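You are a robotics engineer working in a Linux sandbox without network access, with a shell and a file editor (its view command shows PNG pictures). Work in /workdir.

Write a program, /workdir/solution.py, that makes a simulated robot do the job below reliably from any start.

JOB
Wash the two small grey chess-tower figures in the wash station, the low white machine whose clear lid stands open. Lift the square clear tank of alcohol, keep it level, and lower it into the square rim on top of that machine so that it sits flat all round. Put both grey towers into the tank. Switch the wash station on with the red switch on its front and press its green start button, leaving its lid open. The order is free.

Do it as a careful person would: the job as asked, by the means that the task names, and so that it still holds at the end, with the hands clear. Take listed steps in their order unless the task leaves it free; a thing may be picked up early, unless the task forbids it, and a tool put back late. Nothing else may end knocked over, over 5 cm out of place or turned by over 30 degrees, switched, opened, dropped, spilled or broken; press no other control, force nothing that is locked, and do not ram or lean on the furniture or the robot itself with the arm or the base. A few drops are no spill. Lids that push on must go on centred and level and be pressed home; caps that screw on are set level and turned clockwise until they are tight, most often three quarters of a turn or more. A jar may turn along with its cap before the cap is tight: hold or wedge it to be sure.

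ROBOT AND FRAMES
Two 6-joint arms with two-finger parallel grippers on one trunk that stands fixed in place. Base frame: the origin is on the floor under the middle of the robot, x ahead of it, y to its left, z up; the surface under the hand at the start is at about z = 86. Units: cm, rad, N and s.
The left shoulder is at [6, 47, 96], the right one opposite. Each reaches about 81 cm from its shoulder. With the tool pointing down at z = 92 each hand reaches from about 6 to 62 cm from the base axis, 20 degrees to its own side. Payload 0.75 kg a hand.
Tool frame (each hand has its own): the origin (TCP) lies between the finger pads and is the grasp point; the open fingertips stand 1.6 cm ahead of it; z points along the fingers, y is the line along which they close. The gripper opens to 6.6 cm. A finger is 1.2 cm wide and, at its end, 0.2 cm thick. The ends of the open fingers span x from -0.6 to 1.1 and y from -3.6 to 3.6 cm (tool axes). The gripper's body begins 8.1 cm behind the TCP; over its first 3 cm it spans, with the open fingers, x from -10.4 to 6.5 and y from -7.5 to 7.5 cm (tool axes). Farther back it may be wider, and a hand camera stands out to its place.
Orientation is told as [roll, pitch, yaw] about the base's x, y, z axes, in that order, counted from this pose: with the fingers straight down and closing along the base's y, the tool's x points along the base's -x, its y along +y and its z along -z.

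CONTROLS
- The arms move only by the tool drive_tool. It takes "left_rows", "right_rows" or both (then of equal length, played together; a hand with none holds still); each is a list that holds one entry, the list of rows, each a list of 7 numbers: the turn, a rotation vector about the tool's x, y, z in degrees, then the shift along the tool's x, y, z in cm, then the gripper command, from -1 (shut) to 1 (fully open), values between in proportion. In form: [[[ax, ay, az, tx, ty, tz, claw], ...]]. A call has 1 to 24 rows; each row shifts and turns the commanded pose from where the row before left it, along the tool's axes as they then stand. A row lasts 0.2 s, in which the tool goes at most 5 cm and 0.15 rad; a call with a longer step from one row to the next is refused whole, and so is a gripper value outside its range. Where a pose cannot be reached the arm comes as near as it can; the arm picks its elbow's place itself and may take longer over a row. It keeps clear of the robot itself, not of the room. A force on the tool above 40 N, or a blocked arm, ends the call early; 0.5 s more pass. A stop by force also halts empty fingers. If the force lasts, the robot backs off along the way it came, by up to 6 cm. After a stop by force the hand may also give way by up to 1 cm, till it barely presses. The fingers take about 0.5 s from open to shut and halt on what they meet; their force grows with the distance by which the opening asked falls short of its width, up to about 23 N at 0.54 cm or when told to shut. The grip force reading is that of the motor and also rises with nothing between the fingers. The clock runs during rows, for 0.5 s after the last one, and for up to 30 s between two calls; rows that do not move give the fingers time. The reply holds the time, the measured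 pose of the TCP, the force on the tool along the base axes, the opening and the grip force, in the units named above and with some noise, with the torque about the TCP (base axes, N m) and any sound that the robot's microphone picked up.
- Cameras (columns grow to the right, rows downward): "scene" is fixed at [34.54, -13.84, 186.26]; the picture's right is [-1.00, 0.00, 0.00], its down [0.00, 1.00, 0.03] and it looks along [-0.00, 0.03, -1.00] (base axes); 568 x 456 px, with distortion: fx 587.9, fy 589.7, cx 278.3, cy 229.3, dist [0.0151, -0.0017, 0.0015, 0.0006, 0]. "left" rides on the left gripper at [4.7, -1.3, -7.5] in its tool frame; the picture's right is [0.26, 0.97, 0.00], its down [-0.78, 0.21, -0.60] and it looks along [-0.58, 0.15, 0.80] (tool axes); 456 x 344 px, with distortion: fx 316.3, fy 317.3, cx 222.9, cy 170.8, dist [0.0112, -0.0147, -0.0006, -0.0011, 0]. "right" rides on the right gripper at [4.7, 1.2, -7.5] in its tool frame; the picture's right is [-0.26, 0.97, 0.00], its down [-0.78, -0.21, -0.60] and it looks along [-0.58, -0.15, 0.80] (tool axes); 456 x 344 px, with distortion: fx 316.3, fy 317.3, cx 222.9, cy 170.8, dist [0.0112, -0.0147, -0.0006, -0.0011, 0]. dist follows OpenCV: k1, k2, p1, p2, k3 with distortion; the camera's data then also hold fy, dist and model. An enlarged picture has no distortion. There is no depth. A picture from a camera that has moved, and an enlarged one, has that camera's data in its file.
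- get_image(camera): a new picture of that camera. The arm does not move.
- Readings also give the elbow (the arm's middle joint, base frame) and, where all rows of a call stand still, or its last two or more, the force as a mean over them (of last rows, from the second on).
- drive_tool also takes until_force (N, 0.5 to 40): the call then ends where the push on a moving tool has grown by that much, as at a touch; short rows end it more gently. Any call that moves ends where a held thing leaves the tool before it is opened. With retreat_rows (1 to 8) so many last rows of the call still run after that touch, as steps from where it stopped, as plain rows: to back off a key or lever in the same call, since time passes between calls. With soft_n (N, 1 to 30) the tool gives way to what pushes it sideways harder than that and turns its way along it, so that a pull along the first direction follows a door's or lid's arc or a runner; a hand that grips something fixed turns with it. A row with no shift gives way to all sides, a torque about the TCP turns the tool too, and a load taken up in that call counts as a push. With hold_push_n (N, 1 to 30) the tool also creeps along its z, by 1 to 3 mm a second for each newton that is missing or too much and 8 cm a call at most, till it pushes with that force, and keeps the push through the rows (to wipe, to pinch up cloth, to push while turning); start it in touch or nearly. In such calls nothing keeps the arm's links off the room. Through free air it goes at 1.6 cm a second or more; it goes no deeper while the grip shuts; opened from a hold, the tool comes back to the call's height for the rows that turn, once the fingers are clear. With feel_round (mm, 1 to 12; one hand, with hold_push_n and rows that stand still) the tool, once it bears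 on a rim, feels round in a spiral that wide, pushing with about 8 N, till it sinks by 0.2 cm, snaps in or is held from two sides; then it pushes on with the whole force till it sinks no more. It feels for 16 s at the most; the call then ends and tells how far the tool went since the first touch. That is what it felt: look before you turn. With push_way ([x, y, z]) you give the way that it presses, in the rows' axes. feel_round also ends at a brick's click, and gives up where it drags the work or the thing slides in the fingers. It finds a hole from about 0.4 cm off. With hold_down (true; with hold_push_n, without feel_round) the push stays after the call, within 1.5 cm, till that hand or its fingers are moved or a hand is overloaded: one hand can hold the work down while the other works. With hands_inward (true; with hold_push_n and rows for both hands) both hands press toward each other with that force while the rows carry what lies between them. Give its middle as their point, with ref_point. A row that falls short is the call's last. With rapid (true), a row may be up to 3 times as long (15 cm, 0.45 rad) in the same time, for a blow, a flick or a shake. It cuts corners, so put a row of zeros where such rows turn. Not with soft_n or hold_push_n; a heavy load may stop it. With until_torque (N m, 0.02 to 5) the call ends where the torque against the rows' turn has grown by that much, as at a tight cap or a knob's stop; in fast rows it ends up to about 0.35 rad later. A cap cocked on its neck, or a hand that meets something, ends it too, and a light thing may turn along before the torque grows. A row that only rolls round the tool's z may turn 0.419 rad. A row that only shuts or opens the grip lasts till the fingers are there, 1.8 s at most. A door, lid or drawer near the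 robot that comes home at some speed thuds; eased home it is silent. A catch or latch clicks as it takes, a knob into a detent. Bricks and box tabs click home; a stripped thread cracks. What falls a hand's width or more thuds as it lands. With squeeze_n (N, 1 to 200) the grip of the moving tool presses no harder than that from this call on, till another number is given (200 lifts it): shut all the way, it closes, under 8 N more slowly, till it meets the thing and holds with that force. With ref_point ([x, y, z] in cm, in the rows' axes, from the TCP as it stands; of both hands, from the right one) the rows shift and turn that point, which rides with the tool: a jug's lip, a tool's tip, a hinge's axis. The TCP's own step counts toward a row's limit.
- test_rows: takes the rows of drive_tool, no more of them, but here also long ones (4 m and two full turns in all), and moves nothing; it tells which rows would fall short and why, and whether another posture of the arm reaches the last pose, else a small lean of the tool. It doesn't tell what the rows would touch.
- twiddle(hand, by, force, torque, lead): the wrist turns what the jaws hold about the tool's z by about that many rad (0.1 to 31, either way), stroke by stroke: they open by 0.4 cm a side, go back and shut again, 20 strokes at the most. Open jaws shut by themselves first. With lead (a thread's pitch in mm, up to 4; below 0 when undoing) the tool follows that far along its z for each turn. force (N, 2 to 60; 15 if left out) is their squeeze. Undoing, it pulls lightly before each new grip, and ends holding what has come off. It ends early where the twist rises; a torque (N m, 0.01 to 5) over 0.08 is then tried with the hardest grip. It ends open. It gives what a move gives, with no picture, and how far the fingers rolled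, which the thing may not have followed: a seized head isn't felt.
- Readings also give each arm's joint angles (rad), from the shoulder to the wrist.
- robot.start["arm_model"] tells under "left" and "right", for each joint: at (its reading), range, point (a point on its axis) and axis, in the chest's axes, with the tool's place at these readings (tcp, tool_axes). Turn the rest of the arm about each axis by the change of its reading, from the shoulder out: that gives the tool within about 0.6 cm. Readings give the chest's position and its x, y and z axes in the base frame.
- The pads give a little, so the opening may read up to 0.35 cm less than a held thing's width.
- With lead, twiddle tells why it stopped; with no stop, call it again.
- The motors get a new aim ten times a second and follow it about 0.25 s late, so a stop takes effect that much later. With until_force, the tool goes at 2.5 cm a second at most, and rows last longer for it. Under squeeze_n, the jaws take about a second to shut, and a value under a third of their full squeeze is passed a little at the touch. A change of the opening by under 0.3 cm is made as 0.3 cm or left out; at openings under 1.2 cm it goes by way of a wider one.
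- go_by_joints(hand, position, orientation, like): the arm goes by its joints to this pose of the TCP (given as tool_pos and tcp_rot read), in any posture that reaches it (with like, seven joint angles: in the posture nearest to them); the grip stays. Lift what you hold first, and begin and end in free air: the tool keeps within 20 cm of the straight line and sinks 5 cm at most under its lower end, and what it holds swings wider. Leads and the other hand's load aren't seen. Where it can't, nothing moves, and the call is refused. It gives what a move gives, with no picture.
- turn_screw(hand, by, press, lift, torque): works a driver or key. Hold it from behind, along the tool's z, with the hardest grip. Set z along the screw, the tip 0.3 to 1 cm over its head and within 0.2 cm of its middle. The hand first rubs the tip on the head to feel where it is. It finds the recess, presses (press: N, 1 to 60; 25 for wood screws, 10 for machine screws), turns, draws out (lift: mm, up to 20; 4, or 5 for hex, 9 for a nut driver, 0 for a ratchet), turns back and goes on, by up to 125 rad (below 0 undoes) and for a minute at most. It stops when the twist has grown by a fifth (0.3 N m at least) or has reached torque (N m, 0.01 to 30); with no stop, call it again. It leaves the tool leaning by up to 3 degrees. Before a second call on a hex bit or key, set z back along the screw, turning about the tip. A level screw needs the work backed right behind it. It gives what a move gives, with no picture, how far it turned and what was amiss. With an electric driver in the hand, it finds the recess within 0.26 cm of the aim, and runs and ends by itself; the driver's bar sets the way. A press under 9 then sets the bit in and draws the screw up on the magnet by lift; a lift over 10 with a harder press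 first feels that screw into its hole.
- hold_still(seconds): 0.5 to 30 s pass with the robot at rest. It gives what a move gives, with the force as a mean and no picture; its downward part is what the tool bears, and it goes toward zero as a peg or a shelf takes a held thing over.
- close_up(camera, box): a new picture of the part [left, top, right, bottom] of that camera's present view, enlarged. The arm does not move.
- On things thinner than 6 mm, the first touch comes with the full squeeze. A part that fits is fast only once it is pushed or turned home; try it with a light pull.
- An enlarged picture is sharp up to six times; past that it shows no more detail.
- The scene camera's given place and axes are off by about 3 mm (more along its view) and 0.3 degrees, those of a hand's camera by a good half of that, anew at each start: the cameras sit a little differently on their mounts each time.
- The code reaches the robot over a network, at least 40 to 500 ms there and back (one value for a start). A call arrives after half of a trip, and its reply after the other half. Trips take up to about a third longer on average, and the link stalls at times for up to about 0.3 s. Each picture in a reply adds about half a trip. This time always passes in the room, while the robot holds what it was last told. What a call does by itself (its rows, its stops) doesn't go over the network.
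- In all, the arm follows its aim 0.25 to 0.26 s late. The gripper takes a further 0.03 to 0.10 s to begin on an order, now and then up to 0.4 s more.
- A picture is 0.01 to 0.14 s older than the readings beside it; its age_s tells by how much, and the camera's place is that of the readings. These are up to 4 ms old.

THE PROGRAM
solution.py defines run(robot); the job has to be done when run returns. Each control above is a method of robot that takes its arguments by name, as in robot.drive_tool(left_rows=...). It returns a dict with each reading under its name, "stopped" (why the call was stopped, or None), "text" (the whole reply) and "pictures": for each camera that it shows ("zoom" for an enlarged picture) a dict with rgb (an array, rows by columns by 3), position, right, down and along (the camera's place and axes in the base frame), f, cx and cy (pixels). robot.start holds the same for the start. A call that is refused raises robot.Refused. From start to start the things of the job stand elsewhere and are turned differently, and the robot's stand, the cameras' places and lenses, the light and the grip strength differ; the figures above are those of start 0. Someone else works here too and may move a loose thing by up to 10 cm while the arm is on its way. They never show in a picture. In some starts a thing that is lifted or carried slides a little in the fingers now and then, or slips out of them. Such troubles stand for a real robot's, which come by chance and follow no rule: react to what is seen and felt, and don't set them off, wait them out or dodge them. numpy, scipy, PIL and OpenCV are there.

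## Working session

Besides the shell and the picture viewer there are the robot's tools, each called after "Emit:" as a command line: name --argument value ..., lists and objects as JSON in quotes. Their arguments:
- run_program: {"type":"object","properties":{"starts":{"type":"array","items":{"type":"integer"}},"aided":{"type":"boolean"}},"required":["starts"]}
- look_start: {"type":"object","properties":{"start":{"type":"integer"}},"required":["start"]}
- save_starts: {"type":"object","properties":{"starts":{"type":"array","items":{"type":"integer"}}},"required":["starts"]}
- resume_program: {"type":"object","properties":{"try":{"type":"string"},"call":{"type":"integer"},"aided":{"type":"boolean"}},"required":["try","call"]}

Start 0 reads:
t: 0.0
left_tool_pos: [27.83, 8.39, 114.56]
left_tcp_rot: [0.012, 0.007, -0.002]
left_contact_force: [0.5, -0.4, 1.2]
left_ft_torque: [0.0, 0.0, -0.01]
left_finger_gap: 6.61
left_grip_force: 0.0
left_joint angles: [1.056, 0.433, 0.0, 0.66, 0.002, 2.063, 1.056]
left_elbow: [14.89, 31.29, 120.7]
right_tool_pos: [28.27, -21.26, 114.71]
right_tcp_rot: [-0.007, 0.009, 0.0]
right_contact_force: [-0.2, 0.0, -1.1]
right_ft_torque: [0.02, 0.0, 0.0]
right_finger_gap: 6.61
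right_grip_force: 0.1
right_joint angles: [0.855, -0.014, 0.0, 1.295, 0.003, 1.873, 0.855]
right_elbow: [9.61, -42.8, 126.11]
chest position: [-0.01, -0.0, 96.0]
chest axes: [[1.0, -0.0004, 0.0], [0.0004, 1.0, 0.0], [0.0, 0.0, 1.0]]
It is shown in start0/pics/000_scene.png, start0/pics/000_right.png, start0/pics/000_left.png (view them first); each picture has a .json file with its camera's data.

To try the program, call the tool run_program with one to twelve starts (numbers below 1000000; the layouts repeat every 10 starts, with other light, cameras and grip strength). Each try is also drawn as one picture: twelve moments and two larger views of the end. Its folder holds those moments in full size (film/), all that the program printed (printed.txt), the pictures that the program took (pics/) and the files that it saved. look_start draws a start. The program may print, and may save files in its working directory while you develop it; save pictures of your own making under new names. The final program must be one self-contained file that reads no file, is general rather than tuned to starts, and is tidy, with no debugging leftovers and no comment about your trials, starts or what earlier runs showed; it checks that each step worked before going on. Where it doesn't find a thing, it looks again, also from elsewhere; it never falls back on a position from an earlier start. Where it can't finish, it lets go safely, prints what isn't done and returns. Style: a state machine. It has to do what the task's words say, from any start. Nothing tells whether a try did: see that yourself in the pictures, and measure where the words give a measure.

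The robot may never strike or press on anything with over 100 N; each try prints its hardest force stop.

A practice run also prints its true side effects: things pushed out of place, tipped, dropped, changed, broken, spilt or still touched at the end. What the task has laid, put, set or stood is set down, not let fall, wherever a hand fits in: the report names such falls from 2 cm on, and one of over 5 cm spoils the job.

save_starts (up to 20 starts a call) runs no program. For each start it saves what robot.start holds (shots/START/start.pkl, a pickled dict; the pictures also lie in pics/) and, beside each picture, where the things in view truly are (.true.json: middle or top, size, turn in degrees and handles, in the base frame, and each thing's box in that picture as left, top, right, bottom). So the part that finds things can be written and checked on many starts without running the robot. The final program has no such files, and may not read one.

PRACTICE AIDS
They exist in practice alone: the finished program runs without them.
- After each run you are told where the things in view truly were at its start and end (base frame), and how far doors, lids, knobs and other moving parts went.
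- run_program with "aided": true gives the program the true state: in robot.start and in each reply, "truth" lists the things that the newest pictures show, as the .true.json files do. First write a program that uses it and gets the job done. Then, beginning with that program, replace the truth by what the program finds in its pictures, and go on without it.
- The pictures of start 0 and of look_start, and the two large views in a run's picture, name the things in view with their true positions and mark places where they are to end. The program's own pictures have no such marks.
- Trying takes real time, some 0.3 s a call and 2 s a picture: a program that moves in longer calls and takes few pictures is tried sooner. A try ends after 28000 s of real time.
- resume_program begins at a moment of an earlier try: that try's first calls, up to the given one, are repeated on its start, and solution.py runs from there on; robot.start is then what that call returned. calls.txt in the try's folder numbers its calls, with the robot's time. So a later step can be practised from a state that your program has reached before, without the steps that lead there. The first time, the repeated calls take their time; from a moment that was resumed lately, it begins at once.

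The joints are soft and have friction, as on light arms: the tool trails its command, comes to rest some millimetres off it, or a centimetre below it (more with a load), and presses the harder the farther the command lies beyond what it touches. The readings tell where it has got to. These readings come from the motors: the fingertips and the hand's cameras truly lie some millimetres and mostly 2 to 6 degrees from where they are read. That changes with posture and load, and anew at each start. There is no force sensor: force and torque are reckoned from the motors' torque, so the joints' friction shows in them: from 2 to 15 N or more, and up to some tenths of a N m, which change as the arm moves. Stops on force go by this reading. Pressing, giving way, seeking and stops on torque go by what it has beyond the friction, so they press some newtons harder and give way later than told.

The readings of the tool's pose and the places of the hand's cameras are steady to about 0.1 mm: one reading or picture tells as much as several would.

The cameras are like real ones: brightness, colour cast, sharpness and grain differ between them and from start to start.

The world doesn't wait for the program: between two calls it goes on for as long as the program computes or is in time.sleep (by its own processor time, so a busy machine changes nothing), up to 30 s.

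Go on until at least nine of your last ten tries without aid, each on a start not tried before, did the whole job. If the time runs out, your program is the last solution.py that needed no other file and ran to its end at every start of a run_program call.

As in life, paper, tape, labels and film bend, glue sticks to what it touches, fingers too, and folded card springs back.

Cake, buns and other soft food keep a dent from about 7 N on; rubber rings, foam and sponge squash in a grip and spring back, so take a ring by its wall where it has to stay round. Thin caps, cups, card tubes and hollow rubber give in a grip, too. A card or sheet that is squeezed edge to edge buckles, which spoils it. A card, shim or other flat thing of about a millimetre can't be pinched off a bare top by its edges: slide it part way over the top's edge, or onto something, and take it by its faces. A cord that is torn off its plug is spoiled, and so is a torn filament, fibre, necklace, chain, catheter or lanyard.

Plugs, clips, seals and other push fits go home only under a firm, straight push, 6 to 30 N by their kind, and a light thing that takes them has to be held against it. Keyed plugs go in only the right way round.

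```bash
cd /workdir && ls -laR . | head -50 && cat start0/pics/*.json | head -150; nproc; free -g; python3 -V; pip list 2>/dev/null
```

```text
.:
total 16
drwxr-xr-x  4 agent agent 4096 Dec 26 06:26 .
drwxr-xr-x 22 root  root  4096 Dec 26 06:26 ..
drwxr-xr-x  2 agent agent 4096 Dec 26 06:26 pics
drwxr-xr-x  3 agent agent 4096 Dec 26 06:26 start0

./pics:
total 8
drwxr-xr-x 2 agent agent 4096 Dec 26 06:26 .
drwxr-xr-x 4 agent agent 4096 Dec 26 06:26 ..

./start0:
total 12
drwxr-xr-x 3 agent agent 4096 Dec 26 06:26 .
drwxr-xr-x 4 agent agent 4096 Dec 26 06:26 ..
drwxr-xr-x 2 agent agent 4096 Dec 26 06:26 pics

./start0/pics:
total 796
drwxr-xr-x 2 agent agent   4096 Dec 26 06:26 .
drwxr-xr-x 3 agent agent   4096 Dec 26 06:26 ..
-rw-r--r-- 1 agent agent    274 Jan  1  1970 000_left.json
-rw-r--r-- 1 agent agent 238829 Jan  1  1970 000_left.png
-rw-r--r-- 1 agent agent    278 Jan  1  1970 000_right.json
-rw-r--r-- 1 agent agent 221728 Jan  1  1970 000_right.png
-rw-r--r-- 1 agent agent    273 Jan  1  1970 000_scene.json
-rw-r--r-- 1 agent agent 324811 Jan  1  1970 000_scene.png
{"position": [23.03, 6.98, 122.06], "right": [-0.2546, 0.9669, 0.015], "down": [0.7807, 0.1964, 0.5933], "along": [0.5707, 0.1628, -0.8049], "f": 316.3, "cx": 222.9, "cy": 170.8, "fy": 317.3, "dist": [0.0112, -0.0147, -0.0006, -0.0011, 0], "model": "radial", "age_s": 0.066}{"position": [23.57, -19.91, 122.32], "right": [0.2565, 0.9665, -0.0077], "down": [0.781, -0.2026, 0.5907], "along": [0.5694, -0.1576, -0.8069], "f": 316.3, "cx": 222.9, "cy": 170.8, "fy": 317.3, "dist": [0.0112, -0.0147, -0.0006, -0.0011, 0], "model": "radial", "age_s": 0.085}{"position": [34.54, -13.84, 186.26], "right": [-1.0, 0.0004, 0.0019], "down": [0.0005, 0.9995, 0.0313], "along": [-0.0019, 0.0313, -0.9995], "f": 587.9, "cx":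 278.3, "cy": 229.3, "fy": 589.7, "dist": [0.0151, -0.0017, 0.0015, 0.0006, 0], "model": "radial", "age_s": 0.084}2
               total        used        free      shared  buff/cache   available
Mem:               3           0           3           0           0           3
Swap:              0           0           0
Python 3.13.15
```

View /workdir/start0/pics/000_scene.png

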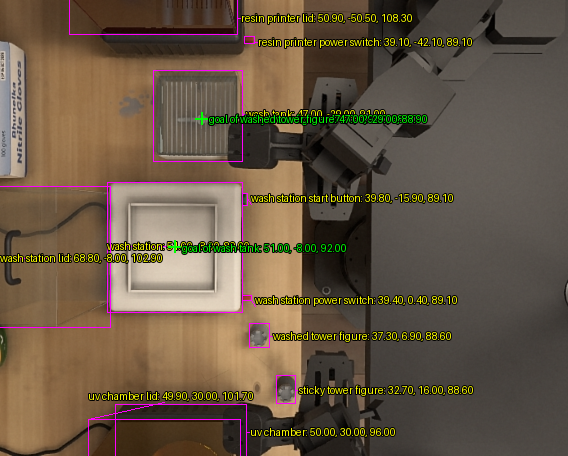

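View /workdir/start0/pics/000_right.png

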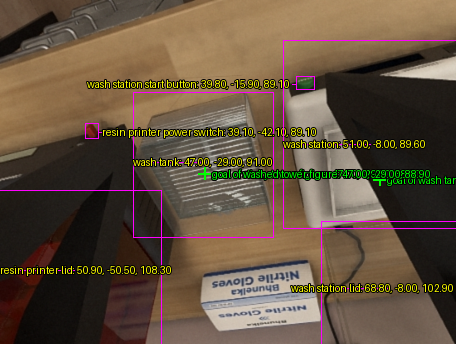

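View /workdir/start0/pics/000_left.png

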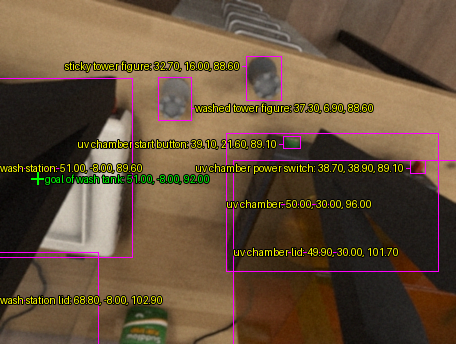

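Emit:
save_starts --starts '[0,1,2,3,4,5,6,7,8,9,10,11,12,13,14,15,16,17,18,19]'

```text
shots/0: start.pkl, pics/000_scene.true.json, pics/000_right.true.json, pics/000_left.true.json
shots/1: start.pkl, pics/000_scene.true.json, pics/000_right.true.json, pics/000_left.true.json
shots/2: start.pkl, pics/000_scene.true.json, pics/000_right.true.json, pics/000_left.true.json
shots/3: start.pkl, pics/000_scene.true.json, pics/000_right.true.json, pics/000_left.true.json
shots/4: start.pkl, pics/000_scene.true.json, pics/000_right.true.json, pics/000_left.true.json
shots/5: start.pkl, pics/000_scene.true.json, pics/000_right.true.json, pics/000_left.true.json
shots/6: start.pkl, pics/000_scene.true.json, pics/000_right.true.json, pics/000_left.true.json
shots/7: start.pkl, pics/000_scene.true.json, pics/000_right.true.json, pics/000_left.true.json
shots/8: start.pkl, pics/000_scene.true.json, pics/000_right.true.json, pics/000_left.true.json
shots/9: start.pkl, pics/000_scene.true.json, pics/000_right.true.json, pics/000_left.true.json
shots/10: start.pkl, pics/000_scene.true.json, pics/000_right.true.json, pics/000_left.true.json
shots/11: start.pkl, pics/000_scene.true.json, pics/000_right.true.json, pics/000_left.true.json
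shots/12: start.pkl, pics/000_scene.true.json, pics/000_right.true.json, pics/000_left.true.json
shots/13: start.pkl, pics/000_scene.true.json, pics/000_right.true.json, pics/000_left.true.json
shots/14: start.pkl, pics/000_scene.true.json, pics/000_right.true.json, pics/000_left.true.json
shots/15: start.pkl, pics/000_scene.true.json, pics/000_right.true.json, pics/000_left.true.json
shots/16: start.pkl, pics/000_scene.true.json, pics/000_right.true.json, pics/000_left.true.json
shots/17: start.pkl, pics/000_scene.true.json, pics/000_right.true.json, pics/000_left.true.json
shots/18: start.pkl, pics/000_scene.true.json, pics/000_right.true.json, pics/000_left.true.json
shots/19: start.pkl, pics/000_scene.true.json, pics/000_right.true.json, pics/000_left.true.json
```

```bash
cd /workdir && ls -R shots/0; cat shots/0/pics/000_scene.true.json; echo; python3 -c "
import pickle,numpy as np
s=pickle.load(open('shots/0/start.pkl','rb'))
for k,v in s.items():
    if k=='pictures':
        for c,p in v.items(): print(c,{a:(b if a!='rgb' else b.shape) for a,b in p.items()})
    else: print(k,repr(v))
import cv2,scipy;print(cv2.__version__,scipy.__version__,np.__version__)
"
```

```text
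shots/0:
pics
start.pkl

shots/0/pics:
000_left.json
000_left.png
000_left.true.json
000_right.json
000_right.png
000_right.true.json
000_scene.json
000_scene.png
000_scene.true.json
{"time_s": 0.0, "things": [{"name": "wash tank", "centre": [47.0, -29.0, 91.0], "size": [13.0, 13.0, 10.0], "yaw": 180.0, "tilt": 0, "foot_top_z": [86.0, 96.0], "box": [153, 70, 242, 161]}, {"name": "wash station tank seat", "top": [51.0, -8.0, 92.0], "size": [1.2, 1.2], "yaw": -90.0}, {"name": "sticky tower figure", "centre": [32.7, 16.0, 88.6], "size": [3.4, 3.2, 5.3], "yaw": 27.0, "tilt": 0, "foot_top_z": [86.0, 91.3], "box": [276, 375, 295, 403]}, {"name": "washed tower figure", "centre": [37.3, 6.9, 88.6], "size": [3.4, 3.2, 5.3], "yaw": -24.0, "tilt": 0, "foot_top_z": [86.0, 91.3], "box": [249, 323, 269, 347]}, {"name": "wash station power switch", "centre": [39.4, 0.4, 89.1], "handles": [[39.2, 0.4, 89.1]], "moves": "slides", "axis": [0.0, -1.0, 0.0], "now": 0.0, "shut_open": [0.0, 1.4], "box": [242, 295, 251, 300]}, {"name": "wash station start button", "centre": [39.8, -15.9, 89.1], "handles": [[39.5, -15.9, 89.1]], "moves": "slides", "axis": [1.0, 0.0, 0.0], "now": -0.0, "shut_open": [0.0, 0.3], "box": [242, 193, 247, 205]}, {"name": "uv chamber start button", "centre": [39.1, 21.6, 89.1], "handles": [[38.8, 21.6, 89.1]], "moves": "slides", "axis": [1.0, 0.0, 0.0], "now": -0.0, "shut_open": [0.0, 0.3]}, {"name": "uv chamber lid", "centre": [49.9, 30.0, 101.7], "handles": [[37.6, 30.0, 97.0]], "moves": "turns", "axis": [0.0, 1.0, 0.0], "pivot": [60.0, 30.0, 92.4], "now": -0.0, "shut_open": [0.0, 92.0], "box": [88, 419, 240, 463]}, {"name": "resin printer power switch", "centre": [39.1, -42.1, 89.1], "handles": [[38.9, -42.1, 89.1]], "moves": "slides", "axis": [0.0, -1.0, 0.0], "now":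 0.0, "shut_open": [0.0, 1.4], "box": [244, 36, 254, 43]}, {"name": "wash station", "centre": [51.0, -8.0, 89.6], "size": [21.0, 21.5, 7.2], "yaw": -90.0, "tilt": 0, "foot_top_z": [86.0, 93.2], "box": [107, 182, 242, 312]}, {"name": "resin printer lid", "centre": [50.9, -50.5, 108.3], "handles": [[38.1, -50.5, 100.0]], "moves": "turns", "axis": [0.0, 1.0, 0.0], "pivot": [61.5, -50.5, 95.4], "now": -0.0, "shut_open": [0.0, 92.0], "box": [69, -3, 237, 34]}, {"name": "uv chamber", "centre": [50.0, 30.0, 96.0], "size": [22.0, 21.0, 20.0], "yaw": -90.0, "tilt": 0, "foot_top_z": [86.0, 106.0], "box": [115, 404, 246, 463]}, {"name": "uv chamber power switch", "centre": [38.7, 38.9, 89.1], "handles": [[38.4, 38.9, 89.1]], "moves": "slides", "axis": [0.0, -1.0, 0.0], "now": 0.0, "shut_open": [0.0, 1.4]}, {"name": "wash station lid", "centre": [68.8, -8.0, 102.9], "handles": [[66.9, -8.0, 115.6]], "moves": "turns", "axis": [0.0, 1.0, 0.0], "pivot": [61.5, -8.0, 92.4], "now": 92.0, "shut_open": [0.0, 92.0], "box": [-13, 186, 110, 327]}]}
stopped None
text 't: 0.0\nleft_tool_pos: [27.83, 8.39, 114.56]\nleft_tcp_rot: [0.012, 0.007, -0.002]\nleft_contact_force: [0.5, -0.4, 1.2]\nleft_ft_torque: [0.0, 0.0, -0.01]\nleft_finger_gap: 6.61\nleft_grip_force: 0.0\nleft_joint angles: [1.056, 0.433, 0.0, 0.66, 0.002, 2.063, 1.056]\nleft_elbow: [14.89, 31.29, 120.7]\nright_tool_pos: [28.27, -21.26, 114.71]\nright_tcp_rot: [-0.007, 0.009, 0.0]\nright_contact_force: [-0.2, 0.0, -1.1]\nright_ft_torque: [0.02, 0.0, 0.0]\nright_finger_gap: 6.61\nright_grip_force: 0.1\nright_joint angles: [0.855, -0.014, 0.0, 1.295, 0.003, 1.873, 0.855]\nright_elbow: [9.61, -42.8, 126.11]\nchest position: [-0.01, -0.0, 96.0]\nchest axes: [[1.0, -0.0004, 0.0], [0.0004, 1.0, 0.0], [0.0, 0.0, 1.0]]'
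t 0.0
left_tool_pos [27.83, 8.39, 114.56]
left_tcp_rot [0.012, 0.007, -0.002]
left_contact_force [0.5, -0.4, 1.2]
left_ft_torque [0.0, 0.0, -0.01]
left_finger_gap 6.61
left_grip_force 0.0
left_joint angles [1.056, 0.433, 0.0, 0.66, 0.002, 2.063, 1.056]
left_elbow [14.89, 31.29, 120.7]
right_tool_pos [28.27, -21.26, 114.71]
right_tcp_rot [-0.007, 0.009, 0.0]
right_contact_force [-0.2, 0.0, -1.1]
right_ft_torque [0.02, 0.0, 0.0]
right_finger_gap 6.61
right_grip_force 0.1
right_joint angles [0.855, -0.014, 0.0, 1.295, 0.003, 1.873, 0.855]
right_elbow [9.61, -42.8, 126.11]
chest position [-0.01, -0.0, 96.0]
chest axes [[1.0, -0.0004, 0.0], [0.0004, 1.0, 0.0], [0.0, 0.0, 1.0]]
scene {'position': array([ 34.54, -13.84, 186.26]), 'right': array([-1.0e+00,  4.0e-04,  1.9e-03]), 'down': array([5.000e-04, 9.995e-01, 3.130e-02]), 'along': array([-0.0019,  0.0313, -0.9995]), 'f': 587.9, 'cx': 278.3, 'cy': 229.3, 'fy': 589.7, 'dist': array([ 0.0151, -0.0017,  0.0015,  0.0006,  0.    ]), 'model': 'radial', 'age_s': 0.084, 'rgb': (456, 568, 3)}
right {'position': array([ 23.57, -19.91, 122.32]), 'right': array([ 0.2565,  0.9665, -0.0077]), 'down': array([ 0.781 , -0.2026,  0.5907]), 'along': array([ 0.5694, -0.1576, -0.8069]), 'f': 316.3, 'cx': 222.9, 'cy': 170.8, 'fy': 317.3, 'dist': array([ 0.0112, -0.0147, -0.0006, -0.0011,  0.    ]), 'model': 'radial', 'age_s': 0.085, 'rgb': (344, 456, 3)}
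left {'position': array([ 23.03,   6.98, 122.06]), 'right': array([-0.2546,  0.9669,  0.015 ]), 'down': array([0.7807, 0.1964, 0.5933]), 'along': array([ 0.5707,  0.1628, -0.8049]), 'f': 316.3, 'cx': 222.9, 'cy': 170.8, 'fy': 317.3, 'dist': array([ 0.0112, -0.0147, -0.0006, -0.0011,  0.    ]), 'model': 'radial', 'age_s': 0.066, 'rgb': (344, 456, 3)}
arm_model {'left': {'at': [1.0561, 0.43302, 0.0, 0.66008, 0.00122, 2.06333, 1.0554], 'range': [[-3.05433, 3.05433], [-1.81514, 1.22173], [0.0, 0.0], [0.03491, 3.10669], [-3.05433, 3.05433], [-1.8326, 2.19911], [-3.05433, 3.05433]], 'point': [[6.0, 47.0, -4.81], [6.0, 47.0, 0.0], [6.0, 47.0, 0.0], [14.86, 31.34, 24.73], [23.6, 15.88, 33.93], [27.97, 8.15, 38.52], [27.88, 8.28, 28.05]], 'axis': [[0.0, 0.0, -1.0], [0.8705, 0.4922, 0.0], [0.0, 0.0, 0.0], [0.8705, 0.4922, 0.0], [-0.4371, 0.773, -0.4597], [0.8708, 0.4917, -0.0011], [0.0083, -0.0124, 0.9999]], 'slides': [False, False, False, False, False, False, False], 'tcp': [27.81, 8.39, 18.55], 'tool_axes': [[-1.0, 0.0005, 0.0075], [0.0006, 0.9999, 0.0124], [-0.0075, 0.0124, -0.9999]]}, 'right': {'at': [0.85573, -0.01449, 0.0, 1.29416, 0.00314, 1.87309, 0.85591], 'range': [[-3.05433, 3.05433], [-1.81514, 1.22173], [0.0, 0.0], [0.03491, 3.10669], [-3.05433, 3.05433], [-1.8326, 2.19911], [-3.05433, 3.05433]], 'point': [[6.0, -47.0, -4.8], [6.0, -47.0, 0.0], [6.0, -47.0, 0.0], [9.62, -42.83, 30.08], [22.18, -28.37, 35.82], [28.46, -21.13, 38.69], [28.36, -21.2, 28.22]], 'axis': [[0.0, 0.0, 1.0], [-0.7551, 0.6557, 0.0], [0.0, 0.0, 0.0], [-0.7551, 0.6557, 0.0], [0.6281, 0.7233, 0.287], [-0.7556, 0.655, 0.003], [-0.0096, -0.0065, -0.9999]], 'slides': [False, False, False, False, False, False, False], 'tcp': [28.28, -21.26, 18.72], 'tool_axes': [[-1.0, 0.0001, 0.0088], [0.0001, 1.0, -0.0065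], [-0.0088, -0.0065, -0.9999]]}}
4.12.0 1.16.1 2.3.5
```

```bash
cd /workdir && mkdir -p dev && python3 -c "
import pickle,numpy as np,json,cv2
ims=[]
for i in range(20):
    s=pickle.load(open(f'shots/{i}/start.pkl','rb'))
    ims.append(s['pictures']['scene']['rgb'])
    th={}
    for c in ['scene','left','right']:
        for t in json.load(open(f'shots/{i}/pics/000_{c}.true.json'))['things']: th.setdefault(t['name'],t)
    print(i,s['left_tool_pos'],s['right_tool_pos'],s['chest position'],s['chest axes'][0],s['pictures']['scene']['position'],s['pictures']['scene']['rgb'].shape,s['pictures']['scene']['f'])
    if i<11:
      for n,t in th.items():
        print('    ',n,t.get('centre',t.get('top')),t.get('size'),t.get('yaw'),t.get('axis'),t.get('now'))
for k in range(4):
    sub=ims[k*6:k*6+6]
    while len(sub)<6: sub.append(np.zeros_like(ims[0]))
    m=np.vstack([np.hstack(sub[:3]),np.hstack(sub[3:])])
    cv2.imwrite(f'dev/scenes{k}.png',m[:,:,::-1])
"
```

```text
0 [27.83, 8.39, 114.56] [28.27, -21.26, 114.71] [-0.01, -0.0, 96.0] [1.0, -0.0004, 0.0] [ 34.54 -13.84 186.26] (456, 568, 3) 587.9
     wash tank [47.0, -29.0, 91.0] [13.0, 13.0, 10.0] 180.0 None None
     wash station tank seat [51.0, -8.0, 92.0] [1.2, 1.2] -90.0 None None
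     sticky tower figure [32.7, 16.0, 88.6] [3.4, 3.2, 5.3] 27.0 None None
     washed tower figure [37.3, 6.9, 88.6] [3.4, 3.2, 5.3] -24.0 None None
     wash station power switch [39.4, 0.4, 89.1] None None [0.0, -1.0, 0.0] 0.0
     wash station start button [39.8, -15.9, 89.1] None None [1.0, 0.0, 0.0] -0.0
     uv chamber start button [39.1, 21.6, 89.1] None None [1.0, 0.0, 0.0] -0.0
     uv chamber lid [49.9, 30.0, 101.7] None None [0.0, 1.0, 0.0] -0.0
     resin printer power switch [39.1, -42.1, 89.1] None None [0.0, -1.0, 0.0] 0.0
     wash station [51.0, -8.0, 89.6] [21.0, 21.5, 7.2] -90.0 None None
     resin printer lid [50.9, -50.5, 108.3] None None [0.0, 1.0, 0.0] -0.0
     uv chamber [50.0, 30.0, 96.0] [22.0, 21.0, 20.0] -90.0 None None
     uv chamber power switch [38.7, 38.9, 89.1] None None [0.0, -1.0, 0.0] 0.0
     wash station lid [68.8, -8.0, 102.9] None None [0.0, 1.0, 0.0] 92.0
1 [29.99, 47.02, 115.78] [30.08, -18.69, 114.7] [0.01, 0.01, 96.0] [1.0, -0.0004, 0.0] [ 53.9   30.05 191.56] (456, 568, 3) 572.6
     wash tank [47.0, -29.0, 91.0] [13.0, 13.0, 10.0] 180.0 None None
     wash station tank seat [51.0, -8.0, 92.0] [1.2, 1.2] -90.0 None None
     sticky tower figure [34.6, 5.7, 88.6] [3.4, 3.2, 5.3] 50.0 None None
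     washed tower figure [48.7, 15.4, 88.6] [3.4, 3.2, 5.3] 1.0 None None
     wash station power switch [39.4, 0.4, 89.1] None None [0.0, -1.0, 0.0] 0.0
     wash station start button [39.8, -15.9, 89.1] None None [1.0, 0.0, 0.0] -0.0
     uv chamber power switch [38.7, 38.9, 89.1] None None [0.0, -1.0, 0.0] 0.0
     uv chamber lid [49.9, 30.0, 101.7] None None [0.0, 1.0, 0.0] -0.0
     wash station [51.0, -8.0, 89.6] [21.0, 21.5, 7.2] -90.0 None None
     resin printer power switch [39.1, -42.1, 89.1] None None [0.0, -1.0, 0.0] 0.0
     uv chamber [50.0, 30.0, 96.0] [22.0, 21.0, 20.0] -90.0 None None
     resin printer lid [50.9, -50.5, 108.3] None None [0.0, 1.0, 0.0] -0.0
     model car body [36.0, 75.0, 88.0] [14.0, 5.8, 4.1] -90.0 None None
     wash station lid [68.8, -8.0, 102.9] None None [0.0, 1.0, 0.0] 92.0
2 [30.03, 46.95, 115.84] [27.81, -21.99, 114.74] [-0.0, -0.01, 96.0] [1.0, 0.0, 0.0] [ 22.67  30.34 194.08] (456, 568, 3) 565.9
     wash tank [47.0, -29.0, 91.0] [13.0, 13.0, 10.0] -180.0 None None
     wash station tank seat [51.0, -8.0, 92.0] [1.2, 1.2] -90.0 None None
     sticky tower figure [35.9, -6.7, 88.6] [3.4, 3.2, 5.3] 8.0 None None
     washed tower figure [37.0, 14.6, 88.6] [3.4, 3.2, 5.3] 71.0 None None
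     wash station power switch [39.4, 0.4, 89.1] None None [0.0, -1.0, 0.0] 0.0
     wash station start button [39.8, -15.9, 89.1] None None [1.0, 0.0, 0.0] -0.0
     uv chamber power switch [38.6, 38.9, 89.1] None None [0.0, -1.0, 0.0] 0.0
     uv chamber lid [49.8, 30.0, 101.7] None None [0.0, 1.0, 0.0] -0.0
     resin printer power switch [39.1, -42.1, 89.1] None None [0.0, -1.0, 0.0] 0.0
     wash station [51.0, -8.0, 89.6] [21.0, 21.5, 7.2] -90.0 None None
     uv chamber [50.0, 30.0, 96.0] [22.0, 21.0, 20.0] -90.0 None None
     uv chamber start button [39.1, 21.6, 89.1] None None [1.0, 0.0, 0.0] -0.0
     resin printer lid [50.9, -50.5, 108.3] None None [0.0, 1.0, 0.0] -0.0
     model car body [36.0, 75.0, 88.0] [14.0, 5.8, 4.1] -90.0 None None
3 [27.21, 10.11, 114.6] [29.4, -19.73, 117.86] [0.0, -0.01, 95.99] [1.0, -0.0004, 0.0] [ 46.77 -14.75 184.34] (456, 568, 3) 536.3
     wash tank [42.0, -24.0, 91.0] [13.0, 13.0, 10.0] 180.0 None None
     wash station tank seat [46.0, -3.0, 92.0] [1.2, 1.2] -90.0 None None
     sticky tower figure [30.2, 4.6, 88.6] [3.4, 3.2, 5.3] -42.0 None None
     washed tower figure [41.9, 11.9, 88.6] [3.4, 3.2, 5.3] 66.0 None None
     wash station power switch [34.4, 5.4, 89.1] None None [0.0, -1.0, 0.0] 0.0
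     wash station start button [34.8, -10.9, 89.1] None None [1.0, 0.0, 0.0] -0.0
     uv chamber start button [34.1, 26.6, 89.1] None None [1.0, 0.0, 0.0] -0.0
     resin printer lid [45.9, -45.5, 108.3] None None [0.0, 1.0, 0.0] -0.0
     uv chamber lid [44.9, 35.0, 101.7] None None [0.0, 1.0, 0.0] -0.0
     wash station [46.0, -3.0, 89.6] [21.0, 21.5, 7.2] -90.0 None None
     resin printer power switch [34.1, -37.1, 89.1] None None [0.0, -1.0, 0.0] 0.0
     uv chamber [45.0, 35.0, 96.0] [22.0, 21.0, 20.0] -90.0 None None
     wash station lid [63.8, -3.0, 102.9] None None [0.0, 1.0, 0.0] 92.0
     resin printer [46.0, -50.0, 101.0] [30.0, 22.0, 30.0] -90.0 None None
4 [28.35, 6.5, 114.51] [29.57, -19.53, 114.73] [-0.0, -0.01, 96.02] [1.0, -0.0004, 0.0] [ 38.73 -16.55 190.08] (456, 568, 3) 495.8
     wash tank [47.0, -29.0, 91.0] [13.0, 13.0, 10.0] 180.0 None None
     wash station tank seat [51.0, -8.0, 92.0] [1.2, 1.2] -90.0 None None
     sticky tower figure [31.9, -3.3, 88.6] [3.4, 3.2, 5.3] -113.0 None None
     washed tower figure [51.8, 8.5, 88.6] [3.4, 3.2, 5.3] 52.0 None None
     wash station power switch [39.4, 0.4, 89.1] None None [0.0, -1.0, 0.0] 0.0
     wash station start button [39.8, -15.9, 89.1] None None [1.0, 0.0, 0.0] -0.0
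     uv chamber start button [39.1, 21.6, 89.1] None None [1.0, 0.0, 0.0] -0.0
     uv chamber lid [49.9, 30.0, 101.7] None None [0.0, 1.0, 0.0] -0.0
     wash station [51.0, -8.0, 89.6] [21.0, 21.5, 7.2] -90.0 None None
     resin printer power switch [39.1, -42.1, 89.1] None None [0.0, -1.0, 0.0] 0.0
     resin printer lid [50.9, -50.5, 108.3] None None [0.0, 1.0, 0.0] -0.0
     uv chamber [50.0, 30.0, 96.0] [22.0, 21.0, 20.0] -90.0 None None
     wash station lid [68.8, -8.0, 102.9] None None [0.0, 1.0, 0.0] 92.0
     uv chamber power switch [38.7, 38.9, 89.1] None None [0.0, -1.0, 0.0] 0.0
5 [30.05, 47.01, 115.85] [31.06, -17.17, 114.69] [0.02, -0.01, 96.01] [1.0, -0.0004, 0.0] [ 42.65   7.57 196.42] (456, 568, 3) 569.3
     wash tank [42.0, -29.0, 91.0] [13.0, 13.0, 10.0] 180.0 None None
     wash station tank seat [46.0, -8.0, 92.0] [1.2, 1.2] -90.0 None None
     sticky tower figure [32.1, 10.8, 88.6] [3.4, 3.2, 5.3] 142.0 None None
     washed tower figure [50.3, 10.4, 88.6] [3.4, 3.2, 5.3] -18.0 None None
     wash station power switch [34.4, 0.4, 89.1] None None [0.0, -1.0, 0.0] 0.0
     wash station start button [34.8, -15.9, 89.1] None None [1.0, 0.0, 0.0] -0.0
     uv chamber lid [44.9, 30.0, 101.7] None None [0.0, 1.0, 0.0] -0.0
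     uv chamber power switch [33.7, 38.9, 89.1] None None [0.0, -1.0, 0.0] 0.0
     wash station [46.0, -8.0, 89.6] [21.0, 21.5, 7.2] -90.0 None None
     uv chamber [45.0, 30.0, 96.0] [22.0, 21.0, 20.0] -90.0 None None
     resin printer power switch [34.1, -42.1, 89.1] None None [0.0, -1.0, 0.0] 0.0
     wash station lid [63.8, -8.0, 102.9] None None [0.0, 1.0, 0.0] 92.0
     uv chamber start button [34.1, 21.6, 89.1] None None [1.0, 0.0, 0.0] -0.0
     resin printer lid [45.9, -50.5, 108.3] None None [0.0, 1.0, 0.0] -0.0
     model car body [31.0, 75.0, 88.0] [14.0, 5.8, 4.1] -90.0 None None
6 [30.04, 47.04, 115.82] [30.68, -28.4, 114.8] [0.0, -0.01, 96.01] [1.0, -0.0004, 0.0] [ 58.55  22.05 195.44] (456, 568, 3) 455.3
     wash tank [52.0, -34.0, 91.0] [13.0, 13.0, 10.0] 180.0 None None
     wash station tank seat [56.0, -13.0, 92.0] [1.2, 1.2] -90.0 None None
     sticky tower figure [42.4, 5.2, 88.6] [3.4, 3.2, 5.3] 39.0 None None
     washed tower figure [56.3, 3.9, 88.6] [3.4, 3.2, 5.3] 32.0 None None
     wash station power switch [44.4, -4.6, 89.1] None None [0.0, -1.0, 0.0] 0.0
     wash station start button [44.8, -20.9, 89.1] None None [1.0, 0.0, 0.0] -0.0
     resin printer power switch [44.1, -47.1, 89.1] None None [0.0, -1.0, 0.0] 0.0
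     uv chamber lid [54.9, 25.0, 101.7] None None [0.0, 1.0, 0.0] -0.0
     resin printer lid [55.9, -55.5, 108.3] None None [0.0, 1.0, 0.0] -0.0
     model car body [41.0, 70.0, 88.0] [14.0, 5.8, 4.1] -90.0 None None
     wash station [56.0, -13.0, 89.6] [21.0, 21.5, 7.2] -90.0 None None
     uv chamber [55.0, 25.0, 96.0] [22.0, 21.0, 20.0] -90.0 None None
7 [28.31, 6.42, 114.5] [27.61, -22.23, 114.69] [-0.01, -0.01, 96.01] [1.0, 0.0, 0.0] [ 4.8930e+01 -4.0000e-02  1.8339e+02] (456, 568, 3) 574.1
     wash tank [47.0, -29.0, 91.0] [13.0, 13.0, 10.0] -180.0 None None
     wash station tank seat [51.0, -8.0, 92.0] [1.2, 1.2] -90.0 None None
     sticky tower figure [32.0, -4.5, 88.6] [3.4, 3.2, 5.3] -164.0 None None
     washed tower figure [36.0, 14.8, 88.6] [3.4, 3.2, 5.3] 7.0 None None
     wash station power switch [39.4, 0.4, 89.1] None None [0.0, -1.0, 0.0] 0.0
     wash station start button [39.8, -15.9, 89.1] None None [1.0, 0.0, 0.0] -0.0
     uv chamber start button [39.1, 21.6, 89.1] None None [1.0, 0.0, 0.0] -0.0
     uv chamber lid [49.8, 30.0, 101.7] None None [0.0, 1.0, 0.0] -0.0
     resin printer power switch [39.1, -42.1, 89.1] None None [0.0, -1.0, 0.0] 0.0
     wash station [51.0, -8.0, 89.6] [21.0, 21.5, 7.2] -90.0 None None
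     resin printer lid [50.9, -50.5, 108.3] None None [0.0, 1.0, 0.0] -0.0
     uv chamber [50.0, 30.0, 96.0] [22.0, 21.0, 20.0] -90.0 None None
     uv chamber power switch [38.6, 38.9, 89.1] None None [0.0, -1.0, 0.0] 0.0
     wash station lid [68.8, -8.0, 102.9] None None [0.0, 1.0, 0.0] 92.0
8 [30.02, 46.96, 115.82] [27.76, -22.08, 114.71] [0.0, 0.0, 96.01] [1.0, 0.0, 0.0] [ 22.2   34.95 228.43] (456, 568, 3) 611.5
     wash tank [42.0, -29.0, 91.0] [13.0, 13.0, 10.0] -180.0 None None
     wash station tank seat [46.0, -8.0, 92.0] [1.2, 1.2] -90.0 None None
     sticky tower figure [28.2, 15.0, 88.6] [3.4, 3.2, 5.3] 74.0 None None
     washed tower figure [56.3, 11.5, 88.6] [3.4, 3.2, 5.3] 119.0 None None
     wash station power switch [34.4, 0.4, 89.1] None None [0.0, -1.0, 0.0] 0.0
     wash station start button [34.8, -15.9, 89.1] None None [1.0, 0.0, 0.0] -0.0
     uv chamber lid [44.8, 30.0, 101.7] None None [0.0, 1.0, 0.0] -0.0
     uv chamber power switch [33.6, 38.9, 89.1] None None [0.0, -1.0, 0.0] 0.0
     resin printer power switch [34.1, -42.1, 89.1] None None [0.0, -1.0, 0.0] 0.0
     wash station [46.0, -8.0, 89.6] [21.0, 21.5, 7.2] -90.0 None None
     resin printer lid [45.9, -50.5, 108.3] None None [0.0, 1.0, 0.0] -0.0
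     uv chamber [45.0, 30.0, 96.0] [22.0, 21.0, 20.0] -90.0 None None
     uv chamber start button [34.1, 21.6, 89.1] None None [1.0, 0.0, 0.0] -0.0
     model car body [31.0, 75.0, 88.0] [14.0, 5.8, 4.1] -90.0 None None
     wash station lid [63.8, -8.0, 102.9] None None [0.0, 1.0, 0.0] 92.0
9 [30.04, 47.0, 116.9] [27.78, -22.06, 116.89] [-0.01, -0.01, 96.0] [1.0, -0.0004, 0.0] [ 47.56  -3.86 198.65] (456, 568, 3) 603.9
     wash tank [47.0, -34.0, 91.0] [13.0, 13.0, 10.0] 180.0 None None
     wash station tank seat [51.0, -13.0, 92.0] [1.2, 1.2] -90.0 None None
     sticky tower figure [44.7, 10.4, 88.6] [3.4, 3.2, 5.3] 75.0 None None
     washed tower figure [51.5, 2.5, 88.6] [3.4, 3.2, 5.3] -69.0 None None
     wash station power switch [39.4, -4.6, 89.1] None None [0.0, -1.0, 0.0] 0.0
     wash station start button [39.8, -20.9, 89.1] None None [1.0, 0.0, 0.0] -0.0
     uv chamber power switch [38.7, 33.9, 89.1] None None [0.0, -1.0, 0.0] 0.0
     uv chamber lid [49.9, 25.0, 101.7] None None [0.0, 1.0, 0.0] -0.0
     model car body [36.0, 70.0, 88.0] [14.0, 5.8, 4.1] -90.0 None None
     wash station [51.0, -13.0, 89.6] [21.0, 21.5, 7.2] -90.0 None None
     resin printer power switch [39.1, -47.1, 89.1] None None [0.0, -1.0, 0.0] 0.0
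     uv chamber [50.0, 25.0, 96.0] [22.0, 21.0, 20.0] -90.0 None None
     resin printer lid [50.9, -55.5, 108.3] None None [0.0, 1.0, 0.0] -0.0
     uv chamber start button [39.1, 16.6, 89.1] None None [1.0, 0.0, 0.0] -0.0
     wash station lid [68.8, -13.0, 102.9] None None [0.0, 1.0, 0.0] 92.0
10 [30.02, 47.03, 116.92] [28.12, -21.52, 117.56] [-0.0, 0.01, 95.99] [1.0, 0.0, 0.0] [ 27.06  10.47 197.74] (456, 568, 3) 561.2
     wash tank [47.0, -29.0, 91.0] [13.0, 13.0, 10.0] -180.0 None None
     wash station tank seat [51.0, -8.0, 92.0] [1.2, 1.2] -90.0 None None
     sticky tower figure [32.7, 16.0, 88.6] [3.4, 3.2, 5.3] 27.0 None None
     washed tower figure [37.3, 6.9, 88.6] [3.4, 3.2, 5.3] -24.0 None None
     wash station power switch [39.4, 0.4, 89.1] None None [0.0, -1.0, 0.0] 0.0
     wash station start button [39.8, -15.9, 89.1] None None [1.0, 0.0, 0.0] -0.0
     uv chamber lid [49.8, 30.0, 101.7] None None [0.0, 1.0, 0.0] -0.0
     uv chamber power switch [38.6, 38.9, 89.1] None None [0.0, -1.0, 0.0] 0.0
     resin printer power switch [39.1, -42.1, 89.1] None None [0.0, -1.0, 0.0] 0.0
     uv chamber [50.0, 30.0, 96.0] [22.0, 21.0, 20.0] -90.0 None None
     resin printer lid [50.9, -50.5, 108.3] None None [0.0, 1.0, 0.0] -0.0
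     wash station [51.0, -8.0, 89.6] [21.0, 21.5, 7.2] -90.0 None None
     uv chamber start button [39.1, 21.6, 89.1] None None [1.0, 0.0, 0.0] -0.0
     model car body [36.0, 75.0, 88.0] [14.0, 5.8, 4.1] -90.0 None None
     wash station lid [68.8, -8.0, 102.9] None None [0.0, 1.0, 0.0] 92.0
11 [27.75, 8.6, 114.6] [30.06, -18.77, 114.64] [0.02, 0.01, 96.0] [1.0, 0.0, 0.0] [ 48.73  -3.49 188.68] (456, 568, 3) 493.3
12 [28.0, 7.66, 114.6] [27.88, -21.92, 117.58] [-0.01, 0.02, 96.0] [1.0, -0.0004, 0.0] [ 51.12 -21.66 218.84] (456, 568, 3) 611.5
13 [28.2, 7.02, 114.58] [29.46, -19.68, 114.68] [0.0, -0.01, 96.0] [1.0, -0.0004, 0.0] [ 50.29  -5.17 183.54] (456, 568, 3) 611.5
14 [30.06, 46.95, 115.82] [31.25, -27.88, 114.75] [-0.01, -0.01, 96.01] [1.0, -0.0004, 0.0] [  7.57  15.61 194.13] (456, 568, 3) 537.7
15 [30.04, 47.03, 115.86] [29.26, -20.11, 114.73] [0.01, 0.0, 95.99] [1.0, 0.0, 0.0] [  4.42  29.   191.  ] (456, 568, 3) 485.8
16 [30.03, 47.05, 115.84] [26.82, -23.08, 114.77] [0.01, -0.02, 95.99] [1.0, -0.0004, 0.0] [ 54.74   1.37 198.34] (456, 568, 3) 611.5
17 [30.04, 46.96, 115.84] [30.57, -17.97, 114.64] [-0.0, -0.0, 96.0] [1.0, 0.0, 0.0] [ 30.35  19.08 197.04] (456, 568, 3) 579.2
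18 [30.05, 46.96, 115.83] [28.69, -20.75, 114.7] [0.0, 0.01, 95.98] [1.0, -0.0004, 0.0] [ 34.13  18.68 196.31] (456, 568, 3) 577.2
19 [30.06, 47.01, 115.79] [32.63, -32.09, 114.76] [-0.0, 0.0, 95.99] [1.0, -0.0004, 0.0] [ 29.04  15.8  199.39] (456, 568, 3) 591.9
```

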